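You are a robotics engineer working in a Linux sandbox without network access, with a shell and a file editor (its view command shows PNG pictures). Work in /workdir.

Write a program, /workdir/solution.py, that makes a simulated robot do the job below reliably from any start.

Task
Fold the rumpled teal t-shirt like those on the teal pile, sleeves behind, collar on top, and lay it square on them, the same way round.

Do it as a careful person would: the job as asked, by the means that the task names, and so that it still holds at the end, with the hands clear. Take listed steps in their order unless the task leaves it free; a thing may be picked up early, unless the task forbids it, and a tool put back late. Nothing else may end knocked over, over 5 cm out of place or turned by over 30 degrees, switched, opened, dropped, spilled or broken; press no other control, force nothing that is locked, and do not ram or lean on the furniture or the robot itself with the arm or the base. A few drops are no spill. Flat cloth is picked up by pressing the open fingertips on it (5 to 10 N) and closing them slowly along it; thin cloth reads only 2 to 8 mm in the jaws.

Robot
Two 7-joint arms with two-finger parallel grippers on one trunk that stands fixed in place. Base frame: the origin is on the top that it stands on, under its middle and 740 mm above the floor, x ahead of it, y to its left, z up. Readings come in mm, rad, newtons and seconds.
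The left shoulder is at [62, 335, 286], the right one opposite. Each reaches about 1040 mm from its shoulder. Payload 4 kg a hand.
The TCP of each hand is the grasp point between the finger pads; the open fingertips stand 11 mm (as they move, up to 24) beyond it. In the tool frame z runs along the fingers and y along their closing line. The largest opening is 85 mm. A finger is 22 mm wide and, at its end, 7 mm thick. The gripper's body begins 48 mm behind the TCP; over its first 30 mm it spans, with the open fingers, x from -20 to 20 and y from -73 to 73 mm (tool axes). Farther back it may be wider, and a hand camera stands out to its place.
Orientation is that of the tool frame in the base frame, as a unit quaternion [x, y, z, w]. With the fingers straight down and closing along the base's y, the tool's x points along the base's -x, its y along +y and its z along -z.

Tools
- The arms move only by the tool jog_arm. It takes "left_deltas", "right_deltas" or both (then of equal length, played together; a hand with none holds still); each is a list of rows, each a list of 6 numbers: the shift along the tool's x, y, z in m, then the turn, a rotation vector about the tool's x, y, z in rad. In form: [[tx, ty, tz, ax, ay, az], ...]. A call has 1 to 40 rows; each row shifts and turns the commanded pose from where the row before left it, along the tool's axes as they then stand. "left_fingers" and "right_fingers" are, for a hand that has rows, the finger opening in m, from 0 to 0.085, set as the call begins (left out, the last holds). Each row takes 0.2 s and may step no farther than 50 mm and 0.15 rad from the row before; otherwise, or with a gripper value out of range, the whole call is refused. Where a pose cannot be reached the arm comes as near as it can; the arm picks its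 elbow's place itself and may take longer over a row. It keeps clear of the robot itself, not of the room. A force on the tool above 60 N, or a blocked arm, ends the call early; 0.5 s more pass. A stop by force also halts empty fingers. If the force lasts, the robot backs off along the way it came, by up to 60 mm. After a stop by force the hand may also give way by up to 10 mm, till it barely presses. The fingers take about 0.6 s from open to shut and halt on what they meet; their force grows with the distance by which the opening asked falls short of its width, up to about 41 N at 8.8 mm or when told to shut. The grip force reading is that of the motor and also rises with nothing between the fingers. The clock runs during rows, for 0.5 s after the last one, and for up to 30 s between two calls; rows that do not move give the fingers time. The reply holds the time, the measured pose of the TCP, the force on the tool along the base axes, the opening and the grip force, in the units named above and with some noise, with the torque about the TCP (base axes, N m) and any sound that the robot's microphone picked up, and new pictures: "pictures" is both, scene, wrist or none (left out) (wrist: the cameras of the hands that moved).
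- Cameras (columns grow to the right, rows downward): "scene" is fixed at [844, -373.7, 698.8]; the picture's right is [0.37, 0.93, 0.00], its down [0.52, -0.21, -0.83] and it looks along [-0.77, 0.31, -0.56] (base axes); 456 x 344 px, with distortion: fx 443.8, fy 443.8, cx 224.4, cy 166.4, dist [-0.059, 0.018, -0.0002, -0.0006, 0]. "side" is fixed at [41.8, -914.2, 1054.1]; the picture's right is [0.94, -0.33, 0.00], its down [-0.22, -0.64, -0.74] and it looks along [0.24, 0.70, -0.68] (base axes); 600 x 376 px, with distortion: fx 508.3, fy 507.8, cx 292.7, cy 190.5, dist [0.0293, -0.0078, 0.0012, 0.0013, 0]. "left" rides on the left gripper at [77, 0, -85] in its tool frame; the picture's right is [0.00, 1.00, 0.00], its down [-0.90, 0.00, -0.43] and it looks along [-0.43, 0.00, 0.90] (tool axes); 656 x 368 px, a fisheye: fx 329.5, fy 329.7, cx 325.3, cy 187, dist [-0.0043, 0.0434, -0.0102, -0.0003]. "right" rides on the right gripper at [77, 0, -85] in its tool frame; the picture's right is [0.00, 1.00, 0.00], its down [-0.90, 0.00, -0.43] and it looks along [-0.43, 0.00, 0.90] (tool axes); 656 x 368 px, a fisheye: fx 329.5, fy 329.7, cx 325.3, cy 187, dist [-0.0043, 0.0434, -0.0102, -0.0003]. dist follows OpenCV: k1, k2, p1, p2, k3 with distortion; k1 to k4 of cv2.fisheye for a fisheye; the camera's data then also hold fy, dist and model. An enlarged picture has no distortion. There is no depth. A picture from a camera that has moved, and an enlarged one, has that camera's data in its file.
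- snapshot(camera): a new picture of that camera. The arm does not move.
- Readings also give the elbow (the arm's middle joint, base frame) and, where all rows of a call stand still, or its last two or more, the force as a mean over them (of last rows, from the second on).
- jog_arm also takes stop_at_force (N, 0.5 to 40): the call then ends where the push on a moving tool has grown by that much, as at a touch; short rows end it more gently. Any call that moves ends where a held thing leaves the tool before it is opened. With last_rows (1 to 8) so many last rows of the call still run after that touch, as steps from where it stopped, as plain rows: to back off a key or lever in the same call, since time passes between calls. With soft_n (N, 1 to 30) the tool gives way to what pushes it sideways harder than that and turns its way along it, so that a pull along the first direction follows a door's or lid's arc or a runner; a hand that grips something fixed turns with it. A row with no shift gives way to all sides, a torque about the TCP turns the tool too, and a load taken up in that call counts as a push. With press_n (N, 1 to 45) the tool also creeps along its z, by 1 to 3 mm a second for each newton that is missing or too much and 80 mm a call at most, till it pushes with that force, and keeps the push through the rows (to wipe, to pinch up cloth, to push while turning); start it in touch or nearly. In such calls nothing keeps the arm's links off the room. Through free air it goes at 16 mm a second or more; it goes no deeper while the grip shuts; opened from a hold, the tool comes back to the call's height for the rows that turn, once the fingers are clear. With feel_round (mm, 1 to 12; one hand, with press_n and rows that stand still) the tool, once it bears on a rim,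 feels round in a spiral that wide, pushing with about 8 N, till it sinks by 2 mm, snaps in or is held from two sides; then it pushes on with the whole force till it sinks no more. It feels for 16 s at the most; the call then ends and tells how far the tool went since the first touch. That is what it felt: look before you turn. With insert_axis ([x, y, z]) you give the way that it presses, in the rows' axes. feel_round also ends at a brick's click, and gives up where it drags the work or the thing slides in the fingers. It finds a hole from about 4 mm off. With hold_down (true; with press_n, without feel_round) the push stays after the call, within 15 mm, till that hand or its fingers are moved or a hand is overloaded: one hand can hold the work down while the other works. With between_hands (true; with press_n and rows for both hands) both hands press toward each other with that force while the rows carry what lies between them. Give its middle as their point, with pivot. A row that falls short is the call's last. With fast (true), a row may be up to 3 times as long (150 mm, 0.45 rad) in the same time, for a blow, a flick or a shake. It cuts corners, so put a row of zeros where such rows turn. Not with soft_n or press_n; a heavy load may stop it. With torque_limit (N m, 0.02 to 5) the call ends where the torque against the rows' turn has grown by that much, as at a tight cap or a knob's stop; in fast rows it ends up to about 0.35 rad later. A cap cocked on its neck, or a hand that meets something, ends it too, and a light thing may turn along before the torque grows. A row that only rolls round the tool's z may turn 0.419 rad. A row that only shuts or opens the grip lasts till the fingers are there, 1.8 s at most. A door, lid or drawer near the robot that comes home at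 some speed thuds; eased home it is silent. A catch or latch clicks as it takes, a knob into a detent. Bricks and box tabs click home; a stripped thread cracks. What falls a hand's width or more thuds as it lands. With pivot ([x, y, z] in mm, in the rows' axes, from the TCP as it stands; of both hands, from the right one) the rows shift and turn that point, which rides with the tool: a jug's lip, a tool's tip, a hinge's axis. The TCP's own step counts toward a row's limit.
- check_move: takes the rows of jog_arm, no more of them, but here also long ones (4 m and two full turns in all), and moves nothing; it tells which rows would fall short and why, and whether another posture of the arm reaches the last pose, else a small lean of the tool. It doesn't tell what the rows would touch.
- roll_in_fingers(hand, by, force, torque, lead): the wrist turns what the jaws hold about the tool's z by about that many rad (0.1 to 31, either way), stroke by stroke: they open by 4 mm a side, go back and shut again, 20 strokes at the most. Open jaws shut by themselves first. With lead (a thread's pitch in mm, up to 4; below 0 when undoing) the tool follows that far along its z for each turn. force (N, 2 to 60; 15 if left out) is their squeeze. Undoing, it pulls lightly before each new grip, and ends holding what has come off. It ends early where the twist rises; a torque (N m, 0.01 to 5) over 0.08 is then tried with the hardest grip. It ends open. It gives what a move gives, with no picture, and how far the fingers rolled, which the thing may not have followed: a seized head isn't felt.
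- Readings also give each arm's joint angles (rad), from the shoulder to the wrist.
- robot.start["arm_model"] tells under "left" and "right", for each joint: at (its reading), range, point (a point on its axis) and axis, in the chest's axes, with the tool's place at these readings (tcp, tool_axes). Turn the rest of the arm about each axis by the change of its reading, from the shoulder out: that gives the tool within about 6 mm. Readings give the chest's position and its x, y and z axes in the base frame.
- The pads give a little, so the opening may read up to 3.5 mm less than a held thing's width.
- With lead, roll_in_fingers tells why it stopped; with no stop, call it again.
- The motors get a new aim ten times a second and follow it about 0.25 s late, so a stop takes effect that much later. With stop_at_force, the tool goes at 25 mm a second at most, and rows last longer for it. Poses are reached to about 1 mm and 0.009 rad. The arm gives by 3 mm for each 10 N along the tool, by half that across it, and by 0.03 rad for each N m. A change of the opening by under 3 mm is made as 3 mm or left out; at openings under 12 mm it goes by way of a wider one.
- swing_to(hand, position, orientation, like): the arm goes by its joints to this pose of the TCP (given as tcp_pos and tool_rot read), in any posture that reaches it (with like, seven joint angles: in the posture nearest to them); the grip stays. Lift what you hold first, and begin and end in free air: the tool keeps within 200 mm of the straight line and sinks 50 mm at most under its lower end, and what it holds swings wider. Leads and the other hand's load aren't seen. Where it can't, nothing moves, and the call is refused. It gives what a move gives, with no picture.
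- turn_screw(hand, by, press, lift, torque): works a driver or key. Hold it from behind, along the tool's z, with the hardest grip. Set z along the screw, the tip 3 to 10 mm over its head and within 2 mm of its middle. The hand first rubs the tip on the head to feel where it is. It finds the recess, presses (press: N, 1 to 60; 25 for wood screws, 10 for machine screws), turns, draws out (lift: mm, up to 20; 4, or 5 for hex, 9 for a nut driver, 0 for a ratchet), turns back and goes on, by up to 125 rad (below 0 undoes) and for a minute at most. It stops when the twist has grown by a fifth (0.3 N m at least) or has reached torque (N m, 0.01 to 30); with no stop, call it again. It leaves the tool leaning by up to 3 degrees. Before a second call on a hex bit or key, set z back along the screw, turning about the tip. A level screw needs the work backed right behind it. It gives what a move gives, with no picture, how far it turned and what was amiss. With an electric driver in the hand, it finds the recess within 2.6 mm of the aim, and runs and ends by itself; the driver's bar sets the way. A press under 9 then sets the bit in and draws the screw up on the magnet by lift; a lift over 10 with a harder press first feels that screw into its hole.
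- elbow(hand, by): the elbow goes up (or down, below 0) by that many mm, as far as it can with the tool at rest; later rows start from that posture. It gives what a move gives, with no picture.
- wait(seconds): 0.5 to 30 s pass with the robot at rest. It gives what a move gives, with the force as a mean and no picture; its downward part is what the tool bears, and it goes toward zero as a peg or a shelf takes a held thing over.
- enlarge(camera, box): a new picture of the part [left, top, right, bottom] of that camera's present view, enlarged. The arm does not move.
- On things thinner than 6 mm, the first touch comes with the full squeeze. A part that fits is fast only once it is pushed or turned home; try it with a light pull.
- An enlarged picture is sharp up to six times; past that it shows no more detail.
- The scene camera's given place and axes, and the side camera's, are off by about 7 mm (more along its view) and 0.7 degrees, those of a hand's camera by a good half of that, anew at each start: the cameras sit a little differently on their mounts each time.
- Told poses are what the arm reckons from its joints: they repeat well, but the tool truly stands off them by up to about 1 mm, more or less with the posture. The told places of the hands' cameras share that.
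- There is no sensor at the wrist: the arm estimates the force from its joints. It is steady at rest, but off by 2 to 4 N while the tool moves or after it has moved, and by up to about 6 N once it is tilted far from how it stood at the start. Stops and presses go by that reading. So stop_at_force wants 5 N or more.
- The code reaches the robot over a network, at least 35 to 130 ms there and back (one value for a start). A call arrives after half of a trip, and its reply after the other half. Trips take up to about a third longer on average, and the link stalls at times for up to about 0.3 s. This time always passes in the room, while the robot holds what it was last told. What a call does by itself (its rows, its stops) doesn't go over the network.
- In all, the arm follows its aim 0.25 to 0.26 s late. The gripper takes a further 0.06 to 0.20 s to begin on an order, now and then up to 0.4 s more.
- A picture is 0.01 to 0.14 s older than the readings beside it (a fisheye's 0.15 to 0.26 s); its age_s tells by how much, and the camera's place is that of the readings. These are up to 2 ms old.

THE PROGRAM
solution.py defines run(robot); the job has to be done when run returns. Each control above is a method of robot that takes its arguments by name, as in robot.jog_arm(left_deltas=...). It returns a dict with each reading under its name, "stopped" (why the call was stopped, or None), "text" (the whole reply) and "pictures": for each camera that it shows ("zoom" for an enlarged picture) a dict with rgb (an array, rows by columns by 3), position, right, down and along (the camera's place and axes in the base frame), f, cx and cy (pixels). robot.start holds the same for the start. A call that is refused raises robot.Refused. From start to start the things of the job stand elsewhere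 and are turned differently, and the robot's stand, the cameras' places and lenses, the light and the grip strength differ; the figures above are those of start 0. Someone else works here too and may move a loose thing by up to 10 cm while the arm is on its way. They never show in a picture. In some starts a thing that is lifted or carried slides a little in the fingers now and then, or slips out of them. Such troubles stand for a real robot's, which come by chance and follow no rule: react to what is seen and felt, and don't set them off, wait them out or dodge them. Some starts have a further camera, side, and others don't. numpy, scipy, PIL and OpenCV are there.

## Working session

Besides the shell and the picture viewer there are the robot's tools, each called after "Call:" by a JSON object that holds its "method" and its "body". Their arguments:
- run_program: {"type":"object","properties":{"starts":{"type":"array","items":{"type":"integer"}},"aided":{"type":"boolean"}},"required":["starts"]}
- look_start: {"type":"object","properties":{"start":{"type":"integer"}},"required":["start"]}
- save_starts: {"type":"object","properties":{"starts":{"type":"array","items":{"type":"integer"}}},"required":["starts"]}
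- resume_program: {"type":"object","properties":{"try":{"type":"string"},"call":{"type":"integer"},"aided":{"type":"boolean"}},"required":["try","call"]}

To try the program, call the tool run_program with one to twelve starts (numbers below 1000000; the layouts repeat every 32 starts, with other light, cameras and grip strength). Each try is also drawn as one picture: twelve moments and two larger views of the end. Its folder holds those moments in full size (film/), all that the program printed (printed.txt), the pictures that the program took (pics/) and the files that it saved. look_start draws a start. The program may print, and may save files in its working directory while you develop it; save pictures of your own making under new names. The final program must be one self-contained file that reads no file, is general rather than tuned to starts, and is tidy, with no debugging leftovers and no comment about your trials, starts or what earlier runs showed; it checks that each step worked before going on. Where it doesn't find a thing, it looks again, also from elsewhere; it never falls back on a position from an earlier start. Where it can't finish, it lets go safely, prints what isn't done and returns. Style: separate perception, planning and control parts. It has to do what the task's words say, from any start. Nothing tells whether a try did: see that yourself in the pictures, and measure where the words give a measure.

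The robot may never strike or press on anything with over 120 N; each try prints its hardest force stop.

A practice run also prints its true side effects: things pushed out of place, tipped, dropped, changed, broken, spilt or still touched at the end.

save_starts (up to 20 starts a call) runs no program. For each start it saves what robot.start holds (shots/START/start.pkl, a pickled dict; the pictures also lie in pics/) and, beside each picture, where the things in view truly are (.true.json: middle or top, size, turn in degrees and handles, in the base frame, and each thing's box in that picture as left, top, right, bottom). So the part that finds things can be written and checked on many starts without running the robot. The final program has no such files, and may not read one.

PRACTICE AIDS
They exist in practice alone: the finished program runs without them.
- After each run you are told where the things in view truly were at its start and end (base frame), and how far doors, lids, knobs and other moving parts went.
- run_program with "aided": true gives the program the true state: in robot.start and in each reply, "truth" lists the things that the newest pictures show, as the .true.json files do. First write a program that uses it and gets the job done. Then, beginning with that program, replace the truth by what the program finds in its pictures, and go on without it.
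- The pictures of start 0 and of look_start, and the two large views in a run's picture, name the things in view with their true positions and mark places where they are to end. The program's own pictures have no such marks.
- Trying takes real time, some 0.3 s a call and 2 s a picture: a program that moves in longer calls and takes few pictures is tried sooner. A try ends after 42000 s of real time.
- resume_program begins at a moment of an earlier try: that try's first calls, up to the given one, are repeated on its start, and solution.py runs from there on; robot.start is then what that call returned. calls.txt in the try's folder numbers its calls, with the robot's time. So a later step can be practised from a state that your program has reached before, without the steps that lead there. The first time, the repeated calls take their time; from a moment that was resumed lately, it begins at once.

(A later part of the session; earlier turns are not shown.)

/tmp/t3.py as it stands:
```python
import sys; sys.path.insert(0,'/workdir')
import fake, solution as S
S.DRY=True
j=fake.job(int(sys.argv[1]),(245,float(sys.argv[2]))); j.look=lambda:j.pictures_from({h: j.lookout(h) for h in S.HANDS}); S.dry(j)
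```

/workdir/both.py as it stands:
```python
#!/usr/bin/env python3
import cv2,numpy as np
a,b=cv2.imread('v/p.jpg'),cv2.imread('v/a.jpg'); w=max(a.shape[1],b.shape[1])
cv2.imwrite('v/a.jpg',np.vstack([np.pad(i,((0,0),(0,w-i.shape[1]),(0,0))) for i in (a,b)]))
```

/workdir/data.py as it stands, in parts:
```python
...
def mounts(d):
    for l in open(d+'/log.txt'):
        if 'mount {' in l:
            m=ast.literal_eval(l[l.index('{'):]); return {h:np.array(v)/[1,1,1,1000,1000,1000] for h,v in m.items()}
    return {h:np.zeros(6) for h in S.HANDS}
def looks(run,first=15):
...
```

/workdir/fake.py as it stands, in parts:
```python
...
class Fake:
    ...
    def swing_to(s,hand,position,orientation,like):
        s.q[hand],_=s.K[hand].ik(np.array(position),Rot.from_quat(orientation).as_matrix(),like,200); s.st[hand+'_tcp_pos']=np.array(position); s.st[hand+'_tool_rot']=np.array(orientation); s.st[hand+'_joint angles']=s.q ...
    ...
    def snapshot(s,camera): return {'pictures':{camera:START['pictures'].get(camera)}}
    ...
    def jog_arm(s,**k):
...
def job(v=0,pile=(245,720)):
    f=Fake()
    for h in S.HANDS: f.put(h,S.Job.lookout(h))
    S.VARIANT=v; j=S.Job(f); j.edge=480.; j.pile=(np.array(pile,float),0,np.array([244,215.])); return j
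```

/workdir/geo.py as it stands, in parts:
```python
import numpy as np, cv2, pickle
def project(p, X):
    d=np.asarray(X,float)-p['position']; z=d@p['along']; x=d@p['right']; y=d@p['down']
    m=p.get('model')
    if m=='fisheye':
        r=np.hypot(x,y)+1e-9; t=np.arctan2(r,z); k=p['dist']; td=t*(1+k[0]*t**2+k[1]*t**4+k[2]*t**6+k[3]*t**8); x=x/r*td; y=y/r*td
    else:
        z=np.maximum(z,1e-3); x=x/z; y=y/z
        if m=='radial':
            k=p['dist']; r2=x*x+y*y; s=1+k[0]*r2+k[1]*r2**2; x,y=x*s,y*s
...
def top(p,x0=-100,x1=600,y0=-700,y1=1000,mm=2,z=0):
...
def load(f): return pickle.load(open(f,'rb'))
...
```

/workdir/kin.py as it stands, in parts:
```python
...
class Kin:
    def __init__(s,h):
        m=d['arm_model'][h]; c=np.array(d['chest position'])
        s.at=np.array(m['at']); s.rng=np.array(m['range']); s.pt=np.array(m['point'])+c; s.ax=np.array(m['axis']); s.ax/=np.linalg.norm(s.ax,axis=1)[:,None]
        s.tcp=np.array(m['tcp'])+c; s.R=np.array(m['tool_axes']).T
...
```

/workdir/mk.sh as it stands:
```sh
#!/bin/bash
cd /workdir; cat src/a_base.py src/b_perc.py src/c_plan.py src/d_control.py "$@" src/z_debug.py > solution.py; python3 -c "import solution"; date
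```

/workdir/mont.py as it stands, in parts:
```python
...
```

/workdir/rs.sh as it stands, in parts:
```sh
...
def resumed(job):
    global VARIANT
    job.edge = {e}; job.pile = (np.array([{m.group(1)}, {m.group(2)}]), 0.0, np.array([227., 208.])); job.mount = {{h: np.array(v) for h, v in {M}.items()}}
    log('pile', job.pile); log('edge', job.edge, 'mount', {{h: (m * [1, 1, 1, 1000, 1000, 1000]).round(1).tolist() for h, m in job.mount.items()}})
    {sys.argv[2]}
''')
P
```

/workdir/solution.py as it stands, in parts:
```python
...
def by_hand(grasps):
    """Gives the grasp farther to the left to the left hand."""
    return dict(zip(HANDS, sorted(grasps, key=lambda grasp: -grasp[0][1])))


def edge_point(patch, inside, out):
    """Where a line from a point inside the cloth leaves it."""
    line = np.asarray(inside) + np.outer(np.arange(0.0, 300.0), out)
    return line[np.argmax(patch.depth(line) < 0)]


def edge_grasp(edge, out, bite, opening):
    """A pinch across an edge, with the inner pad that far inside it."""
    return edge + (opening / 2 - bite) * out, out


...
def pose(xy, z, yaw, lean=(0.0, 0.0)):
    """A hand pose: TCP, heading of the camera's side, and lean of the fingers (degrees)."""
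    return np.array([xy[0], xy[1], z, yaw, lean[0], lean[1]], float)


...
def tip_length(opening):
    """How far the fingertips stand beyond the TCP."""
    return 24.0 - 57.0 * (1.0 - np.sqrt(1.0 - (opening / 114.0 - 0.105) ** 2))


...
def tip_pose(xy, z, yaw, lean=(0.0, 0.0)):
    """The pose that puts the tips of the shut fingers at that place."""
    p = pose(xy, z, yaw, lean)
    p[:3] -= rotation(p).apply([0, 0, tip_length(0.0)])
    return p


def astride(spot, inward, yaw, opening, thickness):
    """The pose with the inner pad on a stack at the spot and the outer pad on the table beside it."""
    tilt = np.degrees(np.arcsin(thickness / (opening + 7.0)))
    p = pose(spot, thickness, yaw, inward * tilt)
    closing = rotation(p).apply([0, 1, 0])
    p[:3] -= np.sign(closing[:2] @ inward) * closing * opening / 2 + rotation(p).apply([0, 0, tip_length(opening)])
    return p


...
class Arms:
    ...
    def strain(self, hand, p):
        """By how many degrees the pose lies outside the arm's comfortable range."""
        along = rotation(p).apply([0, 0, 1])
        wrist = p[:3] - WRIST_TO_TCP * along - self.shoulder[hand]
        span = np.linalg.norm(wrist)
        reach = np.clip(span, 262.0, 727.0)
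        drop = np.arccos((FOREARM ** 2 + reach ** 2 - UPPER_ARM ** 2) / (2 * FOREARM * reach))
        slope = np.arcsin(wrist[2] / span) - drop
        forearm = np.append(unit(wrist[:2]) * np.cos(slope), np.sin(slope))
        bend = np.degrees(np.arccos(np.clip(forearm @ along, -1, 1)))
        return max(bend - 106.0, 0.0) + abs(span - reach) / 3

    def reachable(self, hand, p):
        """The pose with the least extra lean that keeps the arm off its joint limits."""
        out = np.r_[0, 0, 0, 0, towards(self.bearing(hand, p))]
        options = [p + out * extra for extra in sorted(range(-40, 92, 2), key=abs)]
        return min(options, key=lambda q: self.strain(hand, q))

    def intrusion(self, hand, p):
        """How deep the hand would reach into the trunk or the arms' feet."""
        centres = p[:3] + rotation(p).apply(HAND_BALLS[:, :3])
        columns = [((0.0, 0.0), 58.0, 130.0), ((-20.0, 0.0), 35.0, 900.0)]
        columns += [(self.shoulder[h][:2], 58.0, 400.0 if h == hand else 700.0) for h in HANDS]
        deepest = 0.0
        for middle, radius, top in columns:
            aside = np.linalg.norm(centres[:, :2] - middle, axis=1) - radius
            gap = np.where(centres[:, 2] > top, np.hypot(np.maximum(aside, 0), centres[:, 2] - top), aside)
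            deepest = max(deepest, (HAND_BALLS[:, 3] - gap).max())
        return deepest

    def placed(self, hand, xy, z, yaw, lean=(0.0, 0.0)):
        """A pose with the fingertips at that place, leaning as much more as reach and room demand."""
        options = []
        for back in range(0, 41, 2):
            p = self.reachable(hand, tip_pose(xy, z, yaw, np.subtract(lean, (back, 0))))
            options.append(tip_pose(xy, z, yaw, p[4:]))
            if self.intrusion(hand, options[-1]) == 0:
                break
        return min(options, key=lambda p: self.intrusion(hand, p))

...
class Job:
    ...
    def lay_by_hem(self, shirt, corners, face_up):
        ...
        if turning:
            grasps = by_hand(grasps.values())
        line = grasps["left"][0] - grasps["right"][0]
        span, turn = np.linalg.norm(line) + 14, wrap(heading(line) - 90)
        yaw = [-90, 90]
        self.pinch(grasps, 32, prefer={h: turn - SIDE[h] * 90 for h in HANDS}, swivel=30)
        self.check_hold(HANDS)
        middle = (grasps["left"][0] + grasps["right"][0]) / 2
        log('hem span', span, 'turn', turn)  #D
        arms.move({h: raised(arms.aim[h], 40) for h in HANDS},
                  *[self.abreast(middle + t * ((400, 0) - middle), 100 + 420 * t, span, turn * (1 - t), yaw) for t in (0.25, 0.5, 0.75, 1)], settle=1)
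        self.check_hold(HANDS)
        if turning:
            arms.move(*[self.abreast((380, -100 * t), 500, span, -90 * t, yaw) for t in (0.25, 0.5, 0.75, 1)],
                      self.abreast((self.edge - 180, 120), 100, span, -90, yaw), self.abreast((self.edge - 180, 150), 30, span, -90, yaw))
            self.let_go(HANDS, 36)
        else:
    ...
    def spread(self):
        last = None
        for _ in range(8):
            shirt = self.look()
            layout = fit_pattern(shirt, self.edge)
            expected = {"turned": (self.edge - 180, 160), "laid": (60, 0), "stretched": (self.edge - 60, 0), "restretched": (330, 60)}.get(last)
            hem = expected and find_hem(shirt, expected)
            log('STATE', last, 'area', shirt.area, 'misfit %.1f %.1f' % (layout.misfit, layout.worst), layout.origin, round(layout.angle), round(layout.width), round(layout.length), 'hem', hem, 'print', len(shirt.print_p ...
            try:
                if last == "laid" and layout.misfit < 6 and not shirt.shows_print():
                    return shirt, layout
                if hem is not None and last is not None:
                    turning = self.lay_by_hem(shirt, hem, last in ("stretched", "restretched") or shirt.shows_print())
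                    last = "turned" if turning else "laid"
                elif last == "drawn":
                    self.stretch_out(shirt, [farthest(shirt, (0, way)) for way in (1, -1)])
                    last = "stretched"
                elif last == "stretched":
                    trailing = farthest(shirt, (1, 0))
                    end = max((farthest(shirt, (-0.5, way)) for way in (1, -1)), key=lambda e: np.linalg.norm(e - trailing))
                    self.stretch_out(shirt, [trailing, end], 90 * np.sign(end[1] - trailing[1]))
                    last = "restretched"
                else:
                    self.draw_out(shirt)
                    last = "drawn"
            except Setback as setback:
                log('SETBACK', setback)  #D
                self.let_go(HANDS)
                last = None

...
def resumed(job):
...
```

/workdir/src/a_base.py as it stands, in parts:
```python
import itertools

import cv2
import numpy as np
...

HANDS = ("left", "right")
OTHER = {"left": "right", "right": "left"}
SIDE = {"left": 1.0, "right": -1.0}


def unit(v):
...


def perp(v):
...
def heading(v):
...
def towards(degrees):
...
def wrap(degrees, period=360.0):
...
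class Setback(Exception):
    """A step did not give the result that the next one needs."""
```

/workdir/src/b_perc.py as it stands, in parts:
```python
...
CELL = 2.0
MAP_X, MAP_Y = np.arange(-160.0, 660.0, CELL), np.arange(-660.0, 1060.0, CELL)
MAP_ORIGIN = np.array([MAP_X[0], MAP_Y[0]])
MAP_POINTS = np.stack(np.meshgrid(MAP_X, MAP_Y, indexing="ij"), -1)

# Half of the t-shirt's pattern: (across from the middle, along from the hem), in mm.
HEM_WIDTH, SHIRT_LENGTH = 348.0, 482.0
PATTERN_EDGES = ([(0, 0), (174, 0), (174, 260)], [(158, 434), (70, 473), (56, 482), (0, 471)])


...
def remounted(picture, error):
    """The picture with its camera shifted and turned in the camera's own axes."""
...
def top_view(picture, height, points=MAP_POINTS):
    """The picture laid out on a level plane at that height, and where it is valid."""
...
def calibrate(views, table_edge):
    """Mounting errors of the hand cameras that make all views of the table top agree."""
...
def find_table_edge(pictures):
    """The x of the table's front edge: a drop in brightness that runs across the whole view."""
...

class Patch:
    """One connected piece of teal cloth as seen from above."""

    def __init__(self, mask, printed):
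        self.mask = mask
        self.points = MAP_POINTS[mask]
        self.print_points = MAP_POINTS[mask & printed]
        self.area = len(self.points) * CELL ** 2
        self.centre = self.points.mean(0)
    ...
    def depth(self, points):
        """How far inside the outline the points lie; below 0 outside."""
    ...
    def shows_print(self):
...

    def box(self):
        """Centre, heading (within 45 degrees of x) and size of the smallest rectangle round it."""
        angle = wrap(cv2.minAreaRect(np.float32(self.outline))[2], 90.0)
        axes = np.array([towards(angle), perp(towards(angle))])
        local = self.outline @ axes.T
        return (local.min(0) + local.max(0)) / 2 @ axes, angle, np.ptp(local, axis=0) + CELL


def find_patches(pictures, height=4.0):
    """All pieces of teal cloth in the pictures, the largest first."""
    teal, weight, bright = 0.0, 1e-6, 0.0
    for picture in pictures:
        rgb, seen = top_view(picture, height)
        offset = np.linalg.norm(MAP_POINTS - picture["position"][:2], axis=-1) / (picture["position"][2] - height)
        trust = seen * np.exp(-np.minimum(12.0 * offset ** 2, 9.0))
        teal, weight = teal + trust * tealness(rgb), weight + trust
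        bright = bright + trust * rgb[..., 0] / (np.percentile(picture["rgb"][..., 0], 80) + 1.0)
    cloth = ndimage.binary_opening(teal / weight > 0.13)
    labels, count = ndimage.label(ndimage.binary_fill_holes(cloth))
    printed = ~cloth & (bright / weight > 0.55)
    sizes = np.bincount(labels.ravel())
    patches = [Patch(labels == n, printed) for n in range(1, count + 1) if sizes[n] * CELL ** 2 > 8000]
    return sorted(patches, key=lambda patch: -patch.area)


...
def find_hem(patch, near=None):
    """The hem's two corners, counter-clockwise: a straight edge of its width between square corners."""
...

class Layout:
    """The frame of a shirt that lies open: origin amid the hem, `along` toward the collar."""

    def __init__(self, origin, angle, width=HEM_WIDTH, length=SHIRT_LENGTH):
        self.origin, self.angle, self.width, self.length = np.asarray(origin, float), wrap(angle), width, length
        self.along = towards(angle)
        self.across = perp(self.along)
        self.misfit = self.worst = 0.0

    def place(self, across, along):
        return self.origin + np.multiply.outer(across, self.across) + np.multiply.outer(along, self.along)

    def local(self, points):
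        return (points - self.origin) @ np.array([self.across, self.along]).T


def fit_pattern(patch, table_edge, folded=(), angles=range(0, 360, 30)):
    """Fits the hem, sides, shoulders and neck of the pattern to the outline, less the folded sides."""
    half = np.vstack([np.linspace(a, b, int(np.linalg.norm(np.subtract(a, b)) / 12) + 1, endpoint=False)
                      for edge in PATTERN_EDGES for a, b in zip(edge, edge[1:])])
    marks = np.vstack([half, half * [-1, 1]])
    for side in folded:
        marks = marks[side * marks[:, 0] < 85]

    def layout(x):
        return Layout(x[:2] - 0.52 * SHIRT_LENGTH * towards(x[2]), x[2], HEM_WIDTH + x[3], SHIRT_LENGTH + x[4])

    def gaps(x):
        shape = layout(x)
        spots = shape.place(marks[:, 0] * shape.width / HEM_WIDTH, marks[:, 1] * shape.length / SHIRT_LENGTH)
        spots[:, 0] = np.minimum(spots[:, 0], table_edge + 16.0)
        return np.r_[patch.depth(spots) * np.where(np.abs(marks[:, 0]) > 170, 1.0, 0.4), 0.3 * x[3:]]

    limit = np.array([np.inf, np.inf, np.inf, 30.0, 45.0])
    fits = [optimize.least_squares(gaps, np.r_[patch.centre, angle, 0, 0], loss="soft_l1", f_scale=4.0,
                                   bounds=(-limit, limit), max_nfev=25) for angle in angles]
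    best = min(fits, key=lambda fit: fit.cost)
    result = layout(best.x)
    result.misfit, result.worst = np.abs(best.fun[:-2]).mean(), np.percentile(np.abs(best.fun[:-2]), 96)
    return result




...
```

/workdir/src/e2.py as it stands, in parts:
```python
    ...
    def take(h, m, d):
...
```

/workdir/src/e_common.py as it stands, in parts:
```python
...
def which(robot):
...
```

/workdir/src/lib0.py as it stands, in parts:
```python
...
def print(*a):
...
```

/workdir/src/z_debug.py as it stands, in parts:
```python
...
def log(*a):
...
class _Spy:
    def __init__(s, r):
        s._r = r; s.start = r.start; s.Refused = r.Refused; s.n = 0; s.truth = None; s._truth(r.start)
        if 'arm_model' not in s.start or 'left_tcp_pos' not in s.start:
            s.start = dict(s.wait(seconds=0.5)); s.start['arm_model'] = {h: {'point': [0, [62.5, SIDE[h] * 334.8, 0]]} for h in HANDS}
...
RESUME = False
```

View /workdir/v/a.jpg

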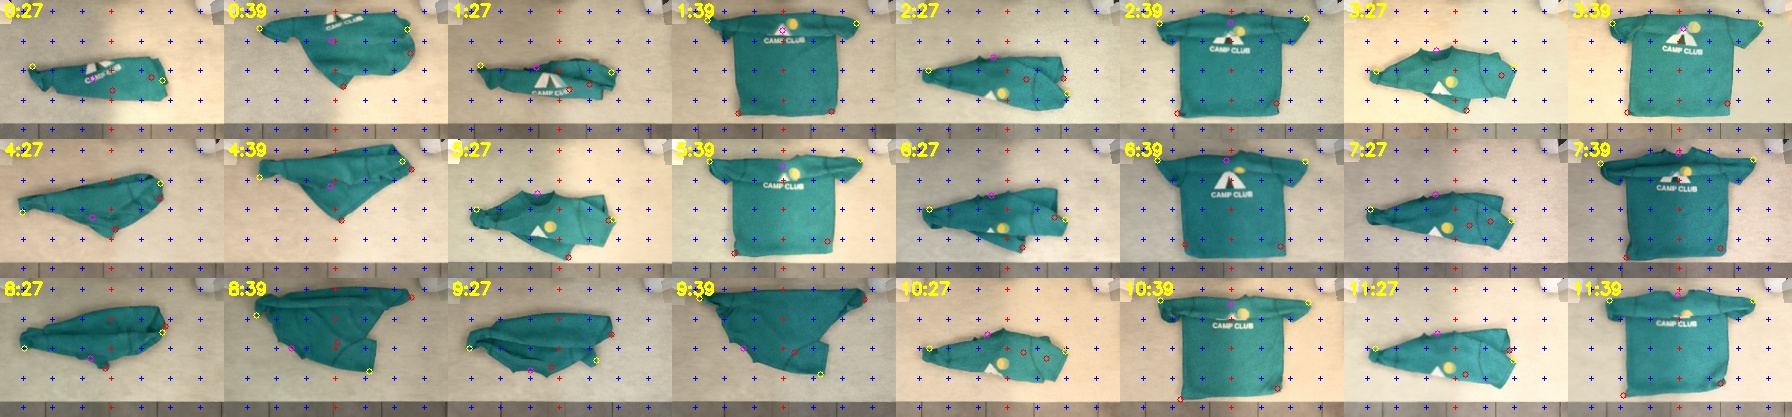

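```bash
cd /workdir && cat > /tmp/n1.py <<'E'
import sys; sys.path.insert(0,'/workdir')
from data import *
import pickle
out=[]
for name,ps,t,_ in looks('014,016,018'):
    if not t or len(ps)<2 or ps[0]['position'][2]<500 or t['lies_open']<0.7 or t['neck'][0]<400: continue
    p=[p for p in S.find_patches(ps) if p.centre[1]<400][0]
    if p.area<130000: continue
    L=S.fit_pattern(p,480,angles=[0]); n=np.array(t['neck']); u,a=L.local(n[:2]); a+=max(-n[2],0)*0.8
    hc=L.local(np.array(t['own_corners'])[:2,:2])
    print(name,'open',t['lies_open'],'area',int(p.area/1000),'fit %.1f %.1f'%(L.misfit,L.worst),'o',L.origin.round(),'ang %.1f w %.0f len %.0f'%(L.angle,L.width,L.length),'| neck u %.0f along %.0f err %.0f z %.0f'%(u,a,a-L.length*471/482,n[2]),hc.round().astype(int).tolist())
E
python3 /tmp/n1.py
```

```text
014/0:50 open 0.88 area 160 fit 1.9 5.3 o [50. 11.] ang 3.4 w 343 len 447 | neck u 10 along 439 err 3 z 0 [[-195, 14], [155, 61]]
014/1:50 open 0.89 area 158 fit 1.9 7.8 o [44.  8.] ang 3.2 w 338 len 485 | neck u -5 along 480 err 6 z -29 [[-186, 10], [145, 14]]
014/2:50 open 0.88 area 159 fit 1.7 7.1 o [47.  3.] ang 5.1 w 335 len 453 | neck u 2 along 446 err 4 z -3 [[-172, 17], [168, 34]]
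014/2:65 open 0.73 area 132 fit 8.6 23.9 o [ 46. -17.] ang 5.7 w 318 len 452 | neck u 21 along 447 err 5 z -1 [[-142, 17], [71, 10]]
014/3:50 open 0.93 area 168 fit 1.6 4.5 o [45.  6.] ang 3.0 w 345 len 474 | neck u 15 along 464 err 1 z -16 [[-169, 8], [163, 38]]
014/3:65 open 0.75 area 134 fit 8.5 22.7 o [ 42. -10.] ang 0.4 w 318 len 470 | neck u 54 along 462 err 3 z -12 [[-143, 10], [74, 27]]
014/4:73 open 0.75 area 133 fit 4.5 11.9 o [ 53. -16.] ang 3.1 w 318 len 471 | neck u 24 along 472 err 11 z -29 [[-158, 8], [146, 9]]
014/5:50 open 0.9 area 162 fit 1.8 4.4 o [44. 10.] ang 4.3 w 343 len 454 | neck u 12 along 447 err 3 z 1 [[-173, 3], [149, 47]]
014/5:65 open 0.72 area 131 fit 9.4 32.5 o [44.  4.] ang -4.9 w 318 len 449 | neck u 93 along 435 err -4 z 2 [[-152, 19], [81, 27]]
014/6:50 open 0.86 area 152 fit 2.0 5.2 o [62.  8.] ang 1.8 w 333 len 479 | neck u -1 along 484 err 16 z -54 [[-177, 21], [145, 23]]
014/7:50 open 0.9 area 163 fit 1.4 4.2 o [46.  4.] ang 0.4 w 348 len 447 | neck u 7 along 437 err 1 z 2 [[-186, 18], [147, 41]]
014/7:65 open 0.73 area 131 fit 5.6 25.3 o [48.  6.] ang -11.8 w 318 len 440 | neck u 99 along 422 err -8 z 2 [[-168, 30], [144, 37]]
014/8:50 open 0.91 area 164 fit 2.4 7.2 o [48.  7.] ang 5.5 w 338 len 476 | neck u 16 along 469 err 4 z -19 [[-184, 4], [147, 50]]
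014/8:64 open 0.73 area 132 fit 9.9 36.4 o [49. -0.] ang -2.8 w 318 len 465 | neck u 94 along 457 err 3 z -16 [[-161, 22], [58, 36]]
014/9:73 open 0.8 area 145 fit 2.8 11.9 o [29. 41.] ang 3.4 w 335 len 437 | neck u 2 along 423 err -4 z 2 [[-155, 28], [119, 34]]
014/10:50 open 0.9 area 159 fit 1.7 3.6 o [67.  8.] ang 4.7 w 342 len 480 | neck u 10 along 475 err 6 z -52 [[-177, 5], [156, 30]]
014/11:50 open 0.87 area 154 fit 2.5 5.8 o [66. -7.] ang 5.0 w 327 len 466 | neck u 2 along 463 err 8 z -29 [[-164, -8], [116, 31]]
016/0:50 open 0.81 area 146 fit 3.9 7.3 o [44. 15.] ang -4.3 w 345 len 437 | neck u -3 along 414 err -13 z 2 [[-169, 102], [164, 46]]
016/1:50 open 0.9 area 165 fit 1.9 6.1 o [52. -2.] ang 7.0 w 348 len 454 | neck u 8 along 445 err 1 z -2 [[-171, -16], [151, 33]]
016/1:65 open 0.73 area 131 fit 9.0 35.3 o [51. -4.] ang -4.6 w 318 len 449 | neck u 107 along 431 err -8 z 0 [[-158, 15], [76, 22]]
016/2:50 open 0.91 area 164 fit 1.9 4.3 o [45. 12.] ang 3.6 w 341 len 485 | neck u 11 along 475 err 1 z -28 [[-181, 13], [148, 29]]
016/4:50 open 0.89 area 162 fit 1.8 5.9 o [51.  5.] ang 1.5 w 341 len 448 | neck u 9 along 440 err 3 z -1 [[-189, 17], [155, 49]]
016/5:50 open 0.93 area 168 fit 1.9 5.2 o [44.  2.] ang 5.1 w 349 len 468 | neck u 10 along 463 err 6 z -11 [[-180, -7], [143, 29]]
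016/5:65 open 0.73 area 132 fit 9.7 35.1 o [ 44. -10.] ang -4.2 w 318 len 461 | neck u 98 along 450 err -0 z -8 [[-159, 15], [64, 22]]
016/6:50 open 0.89 area 162 fit 1.6 4.6 o [41.  5.] ang 3.4 w 354 len 442 | neck u 7 along 434 err 2 z 2 [[-171, 15], [160, 58]]
016/7:50 open 0.87 area 160 fit 1.1 2.5 o [47.  3.] ang -1.7 w 347 len 449 | neck u -0 along 439 err 0 z 1 [[-175, 19], [156, 37]]
016/8:50 open 0.89 area 160 fit 1.1 2.8 o [63. -0.] ang 2.1 w 349 len 479 | neck u 9 along 474 err 6 z -49 [[-177, 2], [174, 0]]
016/9:73 open 0.77 area 140 fit 3.4 13.8 o [52.  1.] ang 5.7 w 318 len 441 | neck u 1 along 436 err 5 z 5 [[-157, 28], [90, 35]]
016/10:50 open 0.91 area 165 fit 1.8 6.4 o [51.  4.] ang 2.4 w 345 len 463 | neck u 3 along 455 err 3 z -11 [[-169, -22], [161, 41]]
016/10:65 open 0.74 area 132 fit 10.3 40.0 o [51. -1.] ang -10.0 w 318 len 453 | neck u 110 along 439 err -4 z -9 [[-163, 12], [40, 24]]
016/11:50 open 0.88 area 159 fit 2.0 4.7 o [56. -3.] ang 2.0 w 335 len 458 | neck u 2 along 454 err 7 z -14 [[-170, 8], [143, 49]]
018/1:50 open 0.92 area 166 fit 1.7 4.4 o [41. -1.] ang 2.1 w 340 len 487 | neck u -7 along 479 err 3 z -26 [[-168, 8], [153, 7]]
018/2:50 open 0.87 area 159 fit 2.3 7.1 o [52.  8.] ang 3.2 w 334 len 453 | neck u 8 along 449 err 7 z -7 [[-179, 14], [140, 69]]
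018/3:50 open 0.9 area 163 fit 2.1 5.3 o [52.  6.] ang 3.0 w 344 len 455 | neck u 5 along 448 err 4 z -8 [[-191, 5], [157, 53]]
018/4:50 open 0.85 area 149 fit 2.1 6.7 o [66. -1.] ang -1.4 w 324 len 466 | neck u 1 along 480 err 25 z -51 [[-160, 5], [147, 2]]
018/5:50 open 0.86 area 155 fit 2.3 6.4 o [45. 11.] ang 4.6 w 341 len 455 | neck u 9 along 448 err 3 z -2 [[-183, 11], [146, 58]]
018/6:50 open 0.88 area 159 fit 2.0 4.7 o [40.  2.] ang -3.8 w 351 len 437 | neck u -5 along 422 err -5 z 2 [[-159, 65], [163, 44]]
018/7:50 open 0.93 area 167 fit 2.1 5.4 o [47.  7.] ang 4.2 w 350 len 466 | neck u 10 along 460 err 5 z -13 [[-171, -1], [148, 51]]
018/8:62 open 0.9 area 160 fit 1.3 3.6 o [56.  3.] ang 3.3 w 343 len 486 | neck u 13 along 477 err 2 z -38 [[-173, 3], [158, 1]]
018/9:62 open 0.86 area 158 fit 1.1 2.9 o [52.  4.] ang -3.9 w 348 len 437 | neck u -0 along 425 err -2 z 2 [[-169, 38], [155, 44]]
018/10:50 open 0.92 area 167 fit 1.4 4.9 o [36.  3.] ang 3.9 w 351 len 456 | neck u 3 along 447 err 2 z 2 [[-171, -11], [164, 37]]
018/11:50 open 0.96 area 172 fit 1.1 3.5 o [40. -2.] ang 4.6 w 350 len 486 | neck u 2 along 477 err 2 z -22 [[-174, 2], [161, 2]]
018/11:65 open 0.74 area 133 fit 10.3 28.1 o [ 42. -24.] ang 2.7 w 318 len 486 | neck u 47 along 475 err 0 z -20 [[-143, 6], [63, 4]]
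```

```bash
cd /workdir && ./lk.py 018_start1,018_start2,018_start3,018_start5,018_start6,018_start7,018_start10,018_start11 4 1.0 '2' 300 500 -220 220 5; cp v/a.jpg v/p.jpg;  ./lk.py 018_start1,018_start2,018_start3,018_start5,018_start6,018_start7,018_start10,018_start11 4 1.0 '3' 10 210 -220 220 5; ./both.py; python3 -c "
import cv2,numpy as np
a=cv2.imread('v/a.jpg'); l=cv2.cvtColor(a,cv2.COLOR_BGR2LAB); l[...,0]=cv2.createCLAHE(4,(12,6)).apply(l[...,0]); cv2.imwrite('v/a.jpg',cv2.cvtColor(l,cv2.COLOR_LAB2BGR))"
```

```text
(no output)
```

View /workdir/v/a.jpg

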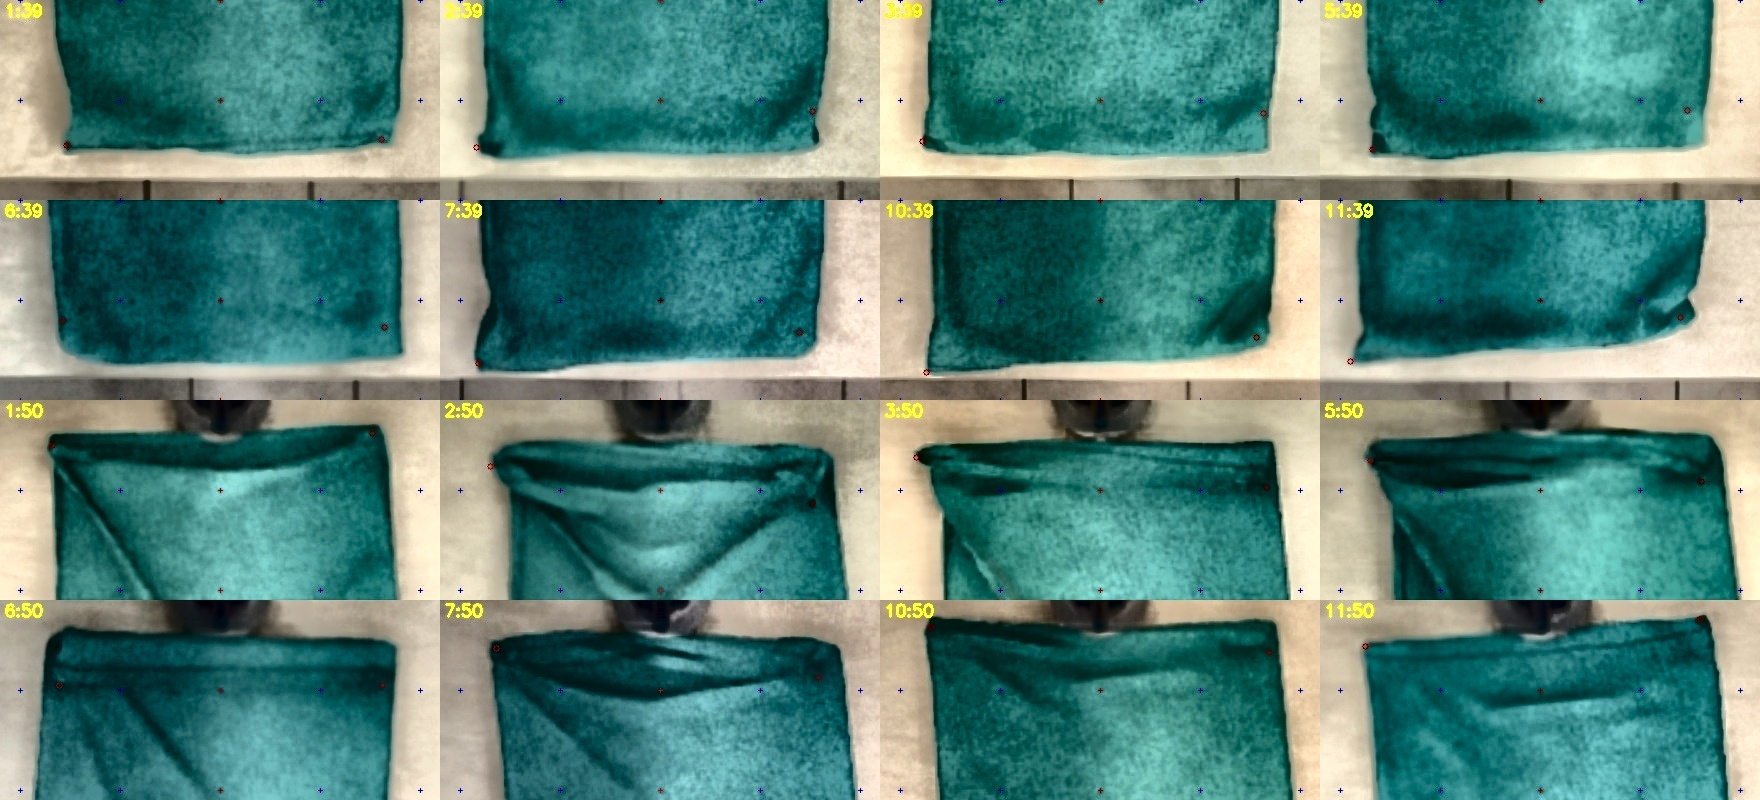

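```bash
cd /workdir && cat > /tmp/p1.py <<'E'
import sys; sys.path.insert(0,'/workdir')
from data import *
import cv2
from mont import mont
ims=[]
for k in (0,4,7,8):
    d=f'runs/018_start{k}'; D=pickle.load(open(d+'/c004.pkl','rb')); p=S.remounted(D['pictures']['left'],mounts(d)['left'])
    T=[t for t in D['truth'] if 'folded' in t['name']]
    if k==0: print(T[0])
    P=[q for q in S.find_patches([p],58.) if q.centre[1]>400][0]; print(P.box(),T[0]['centre'],len(P.print_points)*4,P.print_points.mean(0)-P.box()[0],P.print_points.max(0)-P.box()[0],P.print_points.min(0)-P.box()[0],P.area/np.prod(P.box()[2]))
    oy=T[0]['centre'][1]; pts=np.stack(np.meshgrid(np.arange(90,400,.8),np.arange(-140,140,.8)+oy,indexing='ij'),-1)
    im=S.top_view(p,60,pts)[0][...,::-1].copy(); cx=T[0]['centre'][0]; cv2.rectangle(im,(int(33/.8),int((cx-122-90)/.8)),(int(247/.8),int((cx+122-90)/.8)),(0,0,255),1); ims.append(im)
d='runs/020_start4'; D=pickle.load(open(d+'/c022.pkl','rb')); p=S.remounted(D['pictures']['left'],mounts(d)['left'])
P=S.find_patches([p],68.)[0]; print(P.box(),len(P.print_points)*4,P.print_points.mean(0)-P.box()[0],P.print_points.max(0)-P.box()[0],P.print_points.min(0)-P.box()[0],P.area/np.prod(P.box()[2]))
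pts=np.stack(np.meshgrid(np.arange(90,400,.8),np.arange(-140,140,.8)+617,indexing='ij'),-1)
im=S.top_view(p,70,pts)[0][...,::-1].copy(); cv2.rectangle(im,(int(33/.8),int((245-122-90)/.8)),(int(247/.8),int((245+122-90)/.8)),(0,0,255),1); ims.append(im)
a=np.hstack(ims); b=pickle.load(open(d+'/c023.pkl','rb'))['pictures']['right']['rgb'][...,::-1]; f=cv2.imread(d+'/film.png'); print(f.shape)
f=f[-f.shape[0]*2//5:]; f=cv2.resize(f,None,fx=368/f.shape[0],fy=368/f.shape[0]); b=np.hstack([b,f[:368]])[:,:a.shape[1]]
cv2.imwrite('v/a.jpg',np.vstack([a,np.pad(b,((0,0),(0,a.shape[1]-b.shape[1]),(0,0)))]))
E
python3 /tmp/p1.py
```

```text
{'name': 'folded teal t-shirt', 'centre': [244.0, 617.0, 52.0], 'size': [215.0, 244.0, 21.0], 'yaw': 90.0, 'tilt': 0, 'foot_top_z': [41.0, 62.0]}
(array([242.4, 619. ]), -0.0009765625, array([226.5, 208. ])) [244.0, 617.0, 52.0] 5668 [44.  -1.8] [85.6 47. ] [-10.4 -61. ] 0.8803755291841429
(array([244. , 618.4]), -0.007080078125, array([226. , 206.8])) [245.0, 617.0, 52.0] 5560 [43.4 -1.9] [84.  47.6] [-10.  -62.4] 0.8909410015450808
(array([245., 717.]), -0.0384674072265625, array([227.9, 208.1])) [245.0, 717.0, 52.0] 5480 [43.9 -0.5] [85. 47.] [ -9. -59.] 0.885397642717612
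(array([245. , 666.9]), -0.09587860107421875, array([227.8, 208.1])) [245.0, 667.0, 52.0] 5252 [43.  -0.9] [83.  47.1] [ -9.  -58.9] 0.8875133331843496
(array([234.2, 621. ]), 0.0038156467489898205, array([245.5, 236. ])) 7952 [45.7  9.5] [101.8  81. ] [-26.2 -65. ] 0.8976243556964253
(1000, 1280, 3)
```

View /workdir/v/a.jpg

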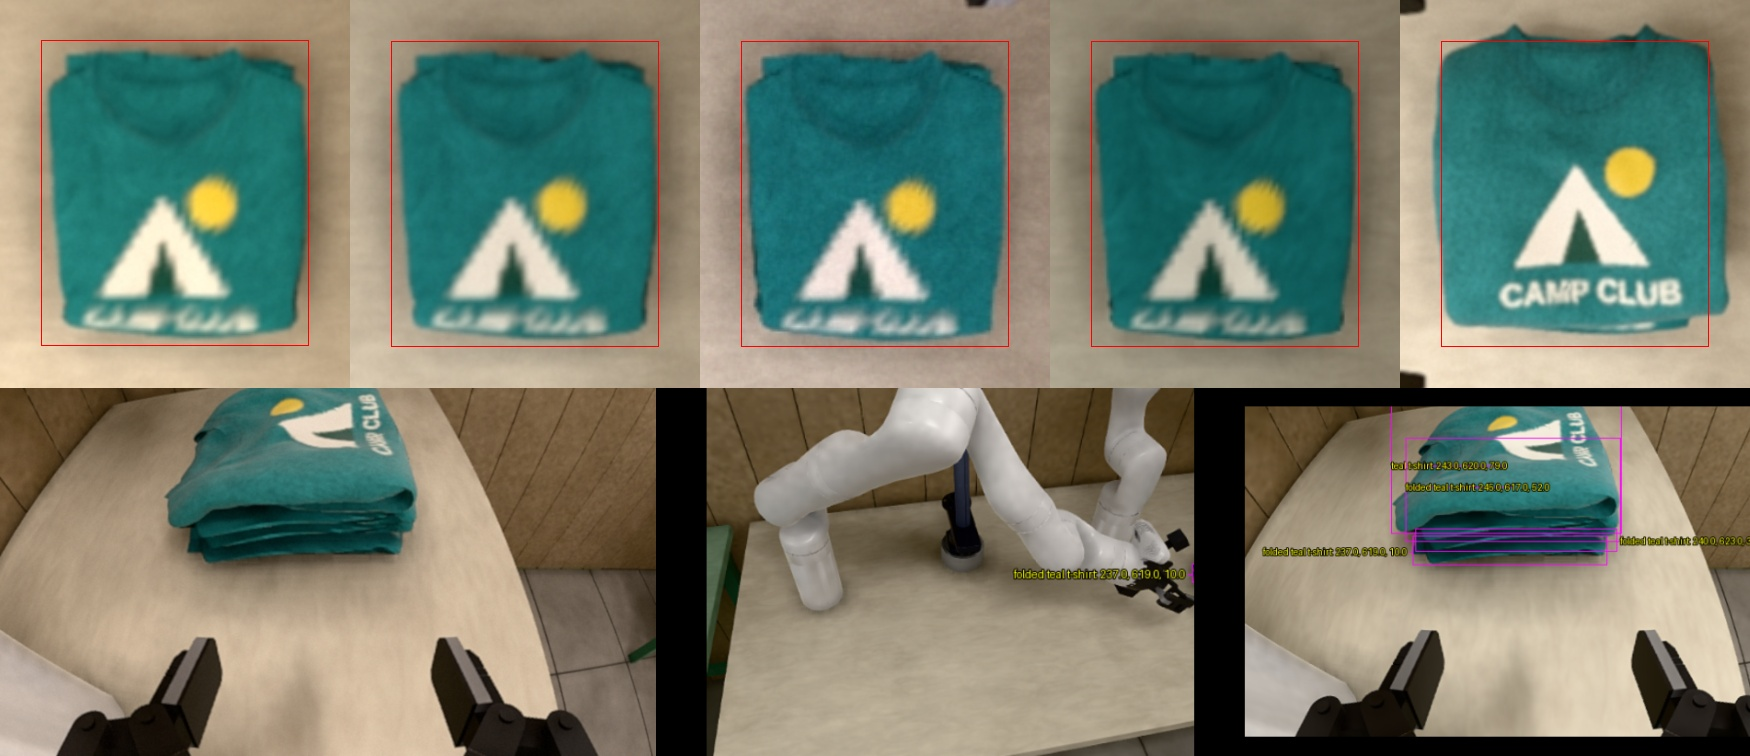

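```bash
cd /workdir && rm -f src/e1.py src/e2.py src/e3.py src/e_common.py && python3 - <<'E'
s=open('src/a_base.py').read()
s=s.replace("import itertools\n","import itertools\nfrom collections import namedtuple\n")
s=s.replace('''    """A step did not give the result that the next one needs."""
''','''    """A step did not give the result that the next one needs."""


class Miss(Setback):
    """A pinch caught too little; the cloth still lies as it did."""
''')
open('src/a_base.py','w').write(s)

s=open('src/b_perc.py').read()
s=s.replace('''    def box(self):
        """Centre, heading (within 45 degrees of x) and size of the smallest rectangle round it."""
        angle = wrap(cv2.minAreaRect(np.float32(self.outline))[2], 90.0)
        axes = np.array([towards(angle), perp(towards(angle))])
        local = self.outline @ axes.T
        return (local.min(0) + local.max(0)) / 2 @ axes, angle, np.ptp(local, axis=0) + CELL
''','''    def box(self):
        """The smallest rectangle round it, headed within 45 degrees of x."""
        axes = Layout((0, 0), wrap(cv2.minAreaRect(np.float32(self.outline))[2], 90.0))
        local = axes.local(self.outline)
        low, high = local.min(0) - CELL / 2, local.max(0) + CELL / 2
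        return Layout(axes.place((low[0] + high[0]) / 2, low[1]), axes.angle, *(high - low))
''')
s=s.replace('''def find_patches(pictures, height=4.0):
    """All pieces of teal cloth in the pictures, the largest first."""''','''def find_patches(pictures, height=4.0, zone=True):
    """All pieces of teal cloth in that zone of the map, the largest first."""''')
s=s.replace("ndimage.binary_opening(teal / weight > 0.13)","ndimage.binary_opening(teal / weight > 0.13) & zone")
a=s.index('class Layout'); b=s.index('def fit_pattern')
s=s[:a]+s[b:]
s=s.replace('class Patch:','''class Layout:
    """A rectangle on the table, with its origin amid one end and `along` toward the other."""

    def __init__(self, origin, angle, width=0.0, length=0.0):
        self.origin, self.angle, self.width, self.length = np.asarray(origin, float), wrap(angle), width, length
        self.along = towards(angle)
        self.across = perp(self.along)
        self.centre = self.place(0, length / 2)

    def place(self, across, along):
        return self.origin + np.multiply.outer(across, self.across) + np.multiply.outer(along, self.along)

    def local(self, points):
        return (points - self.origin) @ np.array([self.across, self.along]).T

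    def run_to(self, x):
        """How far along the middle line that x is reached."""
        return (x - self.origin[0]) / self.along[0]

    def __repr__(self): return '<o %s c %s ang %.1f w %.0f len %.0f>' % (self.origin.round(), self.centre.round(), self.angle, self.width, self.length)  #D


class Patch:''')
a=s.index('def fit_pattern')
s=s[:a]+'''def fit_pattern(patch, table_edge):
    """The layout, from hem to collar, of a shirt that lies open along x, and its mean misfit."""
    half = np.vstack([np.linspace(a, b, int(np.linalg.norm(np.subtract(a, b)) / 12) + 1, endpoint=False)
                      for edge in PATTERN_EDGES for a, b in zip(edge, edge[1:])])
    marks = np.vstack([half, half * [-1, 1]])

    def layout(x):
        return Layout(x[:2] - 0.52 * SHIRT_LENGTH * towards(x[2]), x[2], HEM_WIDTH + x[3], SHIRT_LENGTH + x[4])

    def gaps(x):
        shape = layout(x)
        spots = shape.place(marks[:, 0] * shape.width / HEM_WIDTH, marks[:, 1] * shape.length / SHIRT_LENGTH)
        spots[:, 0] = np.minimum(spots[:, 0], table_edge + 16.0)
        return np.r_[patch.depth(spots) * np.where(np.abs(marks[:, 0]) > 170, 1.0, 0.4), 0.3 * x[3:]]

    limit = np.array([np.inf, np.inf, 40.0, 40.0, 60.0])
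    fits = [optimize.least_squares(gaps, np.r_[patch.centre, angle, 0, 0], loss="soft_l1", f_scale=4.0,
                                   bounds=(-limit, limit), max_nfev=40) for angle in (-8, 0, 8)]
    best = min(fits, key=lambda fit: fit.cost)
    return layout(best.x), np.abs(best.fun[:-2]).mean()


def find_pile(picture, height=PILE_HEIGHT):
    """The teal cloth beside the working place, or None."""
    piles = [patch for patch in find_patches([picture], height) if patch.centre[1] > 370]
    return piles[0] if piles else None


'''
s=s.replace("HEM_WIDTH, SHIRT_LENGTH = 348.0, 482.0\n","").replace("# Half of the t-shirt's","HEM_WIDTH, SHIRT_LENGTH = 348.0, 482.0\nPILE_HEIGHT, PACKET_HEIGHT = 58.0, 16.0\n# Half of the t-shirt's")
open('src/b_perc.py','w').write(s)
E
cat > src/c_plan.py <<'E'
# ----------------------------------------------------------------- planning

FINGERS_DOWN = Rot.from_quat([1, 0, 0, 0])
UPPER_ARM, FOREARM, WRIST_TO_TCP = 421.0, 314.0, 310.0
# The hand with its cameras as balls in the tool frame: x, y, z, radius.
HAND_BALLS = np.array([[0, 0, 0, 22], [0, 36, -50, 26], [0, -36, -50, 26], [0, 0, -110, 46], [0, 0, -180, 48],
                       [0, 0, -250, 48], [0, 0, -310, 55], [77, 0, -85, 28], [60, 0, -160, 45], [-45, 0, -100, 25]])

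Grasp = namedtuple("Grasp", "spot closing opening")


def pose(xy, z, yaw, lean=(0.0, 0.0)):
    """A hand pose: TCP, heading of the camera's side, and lean of the fingers (degrees)."""
    return np.array([xy[0], xy[1], z, yaw, lean[0], lean[1]], float)


def rotation(p):
    lean = Rot.from_rotvec([p[5], -p[4], 0.0], degrees=True)
    return lean * Rot.from_euler("z", p[3], degrees=True) * FINGERS_DOWN


def shifted(p, xy=(0.0, 0.0), z=0.0):
    return p + np.array([xy[0], xy[1], z, 0, 0, 0.0])


def raised(poses, by):
    return {h: shifted(p, z=by) for h, p in poses.items()}


def tip_length(opening):
    """How far the fingertips stand beyond the TCP."""
    return 24.0 - 57.0 * (1.0 - np.sqrt(1.0 - (opening / 114.0 - 0.105) ** 2))


def tip_of(p):
    return p[:3] + rotation(p).apply([0, 0, tip_length(0.0)])


def tip_pose(xy, z, yaw, lean=(0.0, 0.0)):
    """The pose that puts the tips of the shut fingers at that place."""
    p = pose(xy, z, yaw, lean)
    p[:3] -= rotation(p).apply([0, 0, tip_length(0.0)])
    return p


def pitched_pose(spot, yaw, pitch, opening):
    """The pose that sets both open fingertips on the table, pitched toward the camera's side."""
    side, angle, tip = towards(yaw), np.radians(pitch), tip_length(opening)
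    height = tip * np.cos(angle) + 10.0 * abs(np.sin(angle))
    return pose(spot - side * (tip - 8.0) * np.sin(angle), height, yaw, side * pitch)


def astride_pose(spot, inward, yaw, opening, thickness):
    """The pose with the inner pad on a stack at the spot and the outer pad on the table beside it."""
    p = pose(spot, thickness, yaw, inward * np.degrees(np.arcsin(thickness / (opening + 7.0))))
    closing = rotation(p).apply([0, 1, 0])
    p[:3] -= np.sign(closing[:2] @ inward) * closing * opening / 2 + rotation(p).apply([0, 0, tip_length(opening)])
    return p


def lookout(hand, y=150.0):
    return pose((245, SIDE[hand] * y), 550, 0, (17, 0))


def parked(hand):
    return pose((400, SIDE[hand] * 330), 450, 0, (20, 0))


def abreast(middle, z, span, yaw, turn=0.0, lean=(0.0, 0.0)):
    """Both hands level, a span apart on a line turned from y, their cameras yawed inward."""
    line = span / 2 * perp(towards(turn))
    return {h: pose(np.asarray(middle) + SIDE[h] * line, z, turn - SIDE[h] * yaw, lean) for h in HANDS}


class Reach:
    """Chooses hand poses that the arms can take."""

    def __init__(self, start):
        self.shoulder = {h: np.add(start["chest position"], start["arm_model"][h]["point"][1]) for h in HANDS}

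    def bearing(self, hand, xy):
        return heading(np.asarray(xy)[:2] - self.shoulder[hand][:2])

    def unwound(self, hand, p):
        """The same pose with its yaw counted from the arm's bearing, and the wrist's turn in it."""
        bearing = self.bearing(hand, p[:3] - rotation(p).apply([0, 0, WRIST_TO_TCP]))
        turn = wrap(p[3] - bearing)
        return pose(p, p[2], bearing + turn, p[4:]), turn

    def strain(self, hand, p):
        """By how many degrees the pose lies outside the arm's comfortable range."""
        along = rotation(p).apply([0, 0, 1])
        wrist = p[:3] - WRIST_TO_TCP * along - self.shoulder[hand]
        span = np.linalg.norm(wrist)
        reach = np.clip(span, 262.0, 727.0)
        drop = np.arccos((FOREARM ** 2 + reach ** 2 - UPPER_ARM ** 2) / (2 * FOREARM * reach))
        slope = np.arcsin(wrist[2] / span) - drop
        forearm = np.append(unit(wrist[:2]) * np.cos(slope), np.sin(slope))
        bend = np.degrees(np.arccos(np.clip(forearm @ along, -1, 1)))
        return max(bend - 106.0, 0.0) + abs(span - reach) / 3

    def intrusion(self, hand, p):
        """How deep the hand would reach into the trunk or the arms' feet."""
        centres = p[:3] + rotation(p).apply(HAND_BALLS[:, :3])
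        columns = [((0.0, 0.0), 58.0, 130.0), ((-20.0, 0.0), 35.0, 900.0)]
        columns += [(self.shoulder[h][:2], 58.0, 400.0 if h == hand else 700.0) for h in HANDS]
        deepest = 0.0
        for middle, radius, top in columns:
            aside = np.linalg.norm(centres[:, :2] - middle, axis=1) - radius
            gap = np.where(centres[:, 2] > top, np.hypot(np.maximum(aside, 0), centres[:, 2] - top), aside)
            deepest = max(deepest, (HAND_BALLS[:, 3] - gap).max())
        return deepest

    def allows(self, hand, p):
        return self.strain(hand, p) < 4 and self.intrusion(hand, p) < 6

    def eased(self, hand, p):
        """The pose with the least extra lean that keeps the arm off its joint limits."""
        if self.strain(hand, p) == 0:
            return p
        out = np.r_[0, 0, 0, 0, towards(self.bearing(hand, p))]
        options = [p + out * extra for extra in sorted(range(-40, 92, 2), key=abs)]
        return min(options, key=lambda q: self.strain(hand, q))

    def placed(self, hand, xy, z, yaw, lean=(0.0, 0.0)):
        """A pose with the fingertips at that place, leaning as much more as reach and room demand."""
        options = []
        for back in range(0, 41, 2):
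            p = self.eased(hand, tip_pose(xy, z, yaw, np.subtract(lean, (back, 0))))
            options.append(tip_pose(xy, z, yaw, p[4:]))
            if self.intrusion(hand, options[-1]) == 0:
                break
        return min(options, key=lambda p: self.intrusion(hand, p))

    def stance(self, hand, grasp, prefer, swivel):
        """The pose for a pinch on the table, its line swivelled and its fingers pitched no more than needed."""
        best, lowest = None, np.inf
        choices = itertools.product(range(-swivel, swivel + 1, 15), range(-48, 49, 6), (90, -90))
        for cost, twist, pitch, flip in sorted((0.6 * abs(t) + 0.5 * abs(p), t, p, f) for t, p, f in choices):
            if cost >= lowest:
                break
            yaw = heading(grasp.closing) + twist + flip
            p, turn = self.unwound(hand, pitched_pose(grasp.spot, yaw, pitch, grasp.opening))
            cost += 8 * self.strain(hand, p) + 4 * self.intrusion(hand, p)
            cost += 0.05 * abs(p[3] - prefer) + 3 * max(abs(turn) - 140, 0)
            if cost < lowest:
                best, lowest = p, cost
        return best

    def flanking(self, middle, z, span, angle, leans, roll=0.0):
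        """Both hands leaning in at the sides of a folded shirt, rolled about the line between them."""
        across = perp(towards(angle))
        return {h: self.placed(h, middle + SIDE[h] * span / 2 * across, z, angle - SIDE[h] * roll,
                               -SIDE[h] * lean * across) for h, lean in zip(HANDS, leans)}


def farthest(points, direction):
    reach = points @ unit(direction)
    ends = points[reach > reach.max() - 3.0]
    return ends[np.linalg.norm(ends - np.median(ends, axis=0), axis=1).argmin()]


def edge_point(patch, inside, out):
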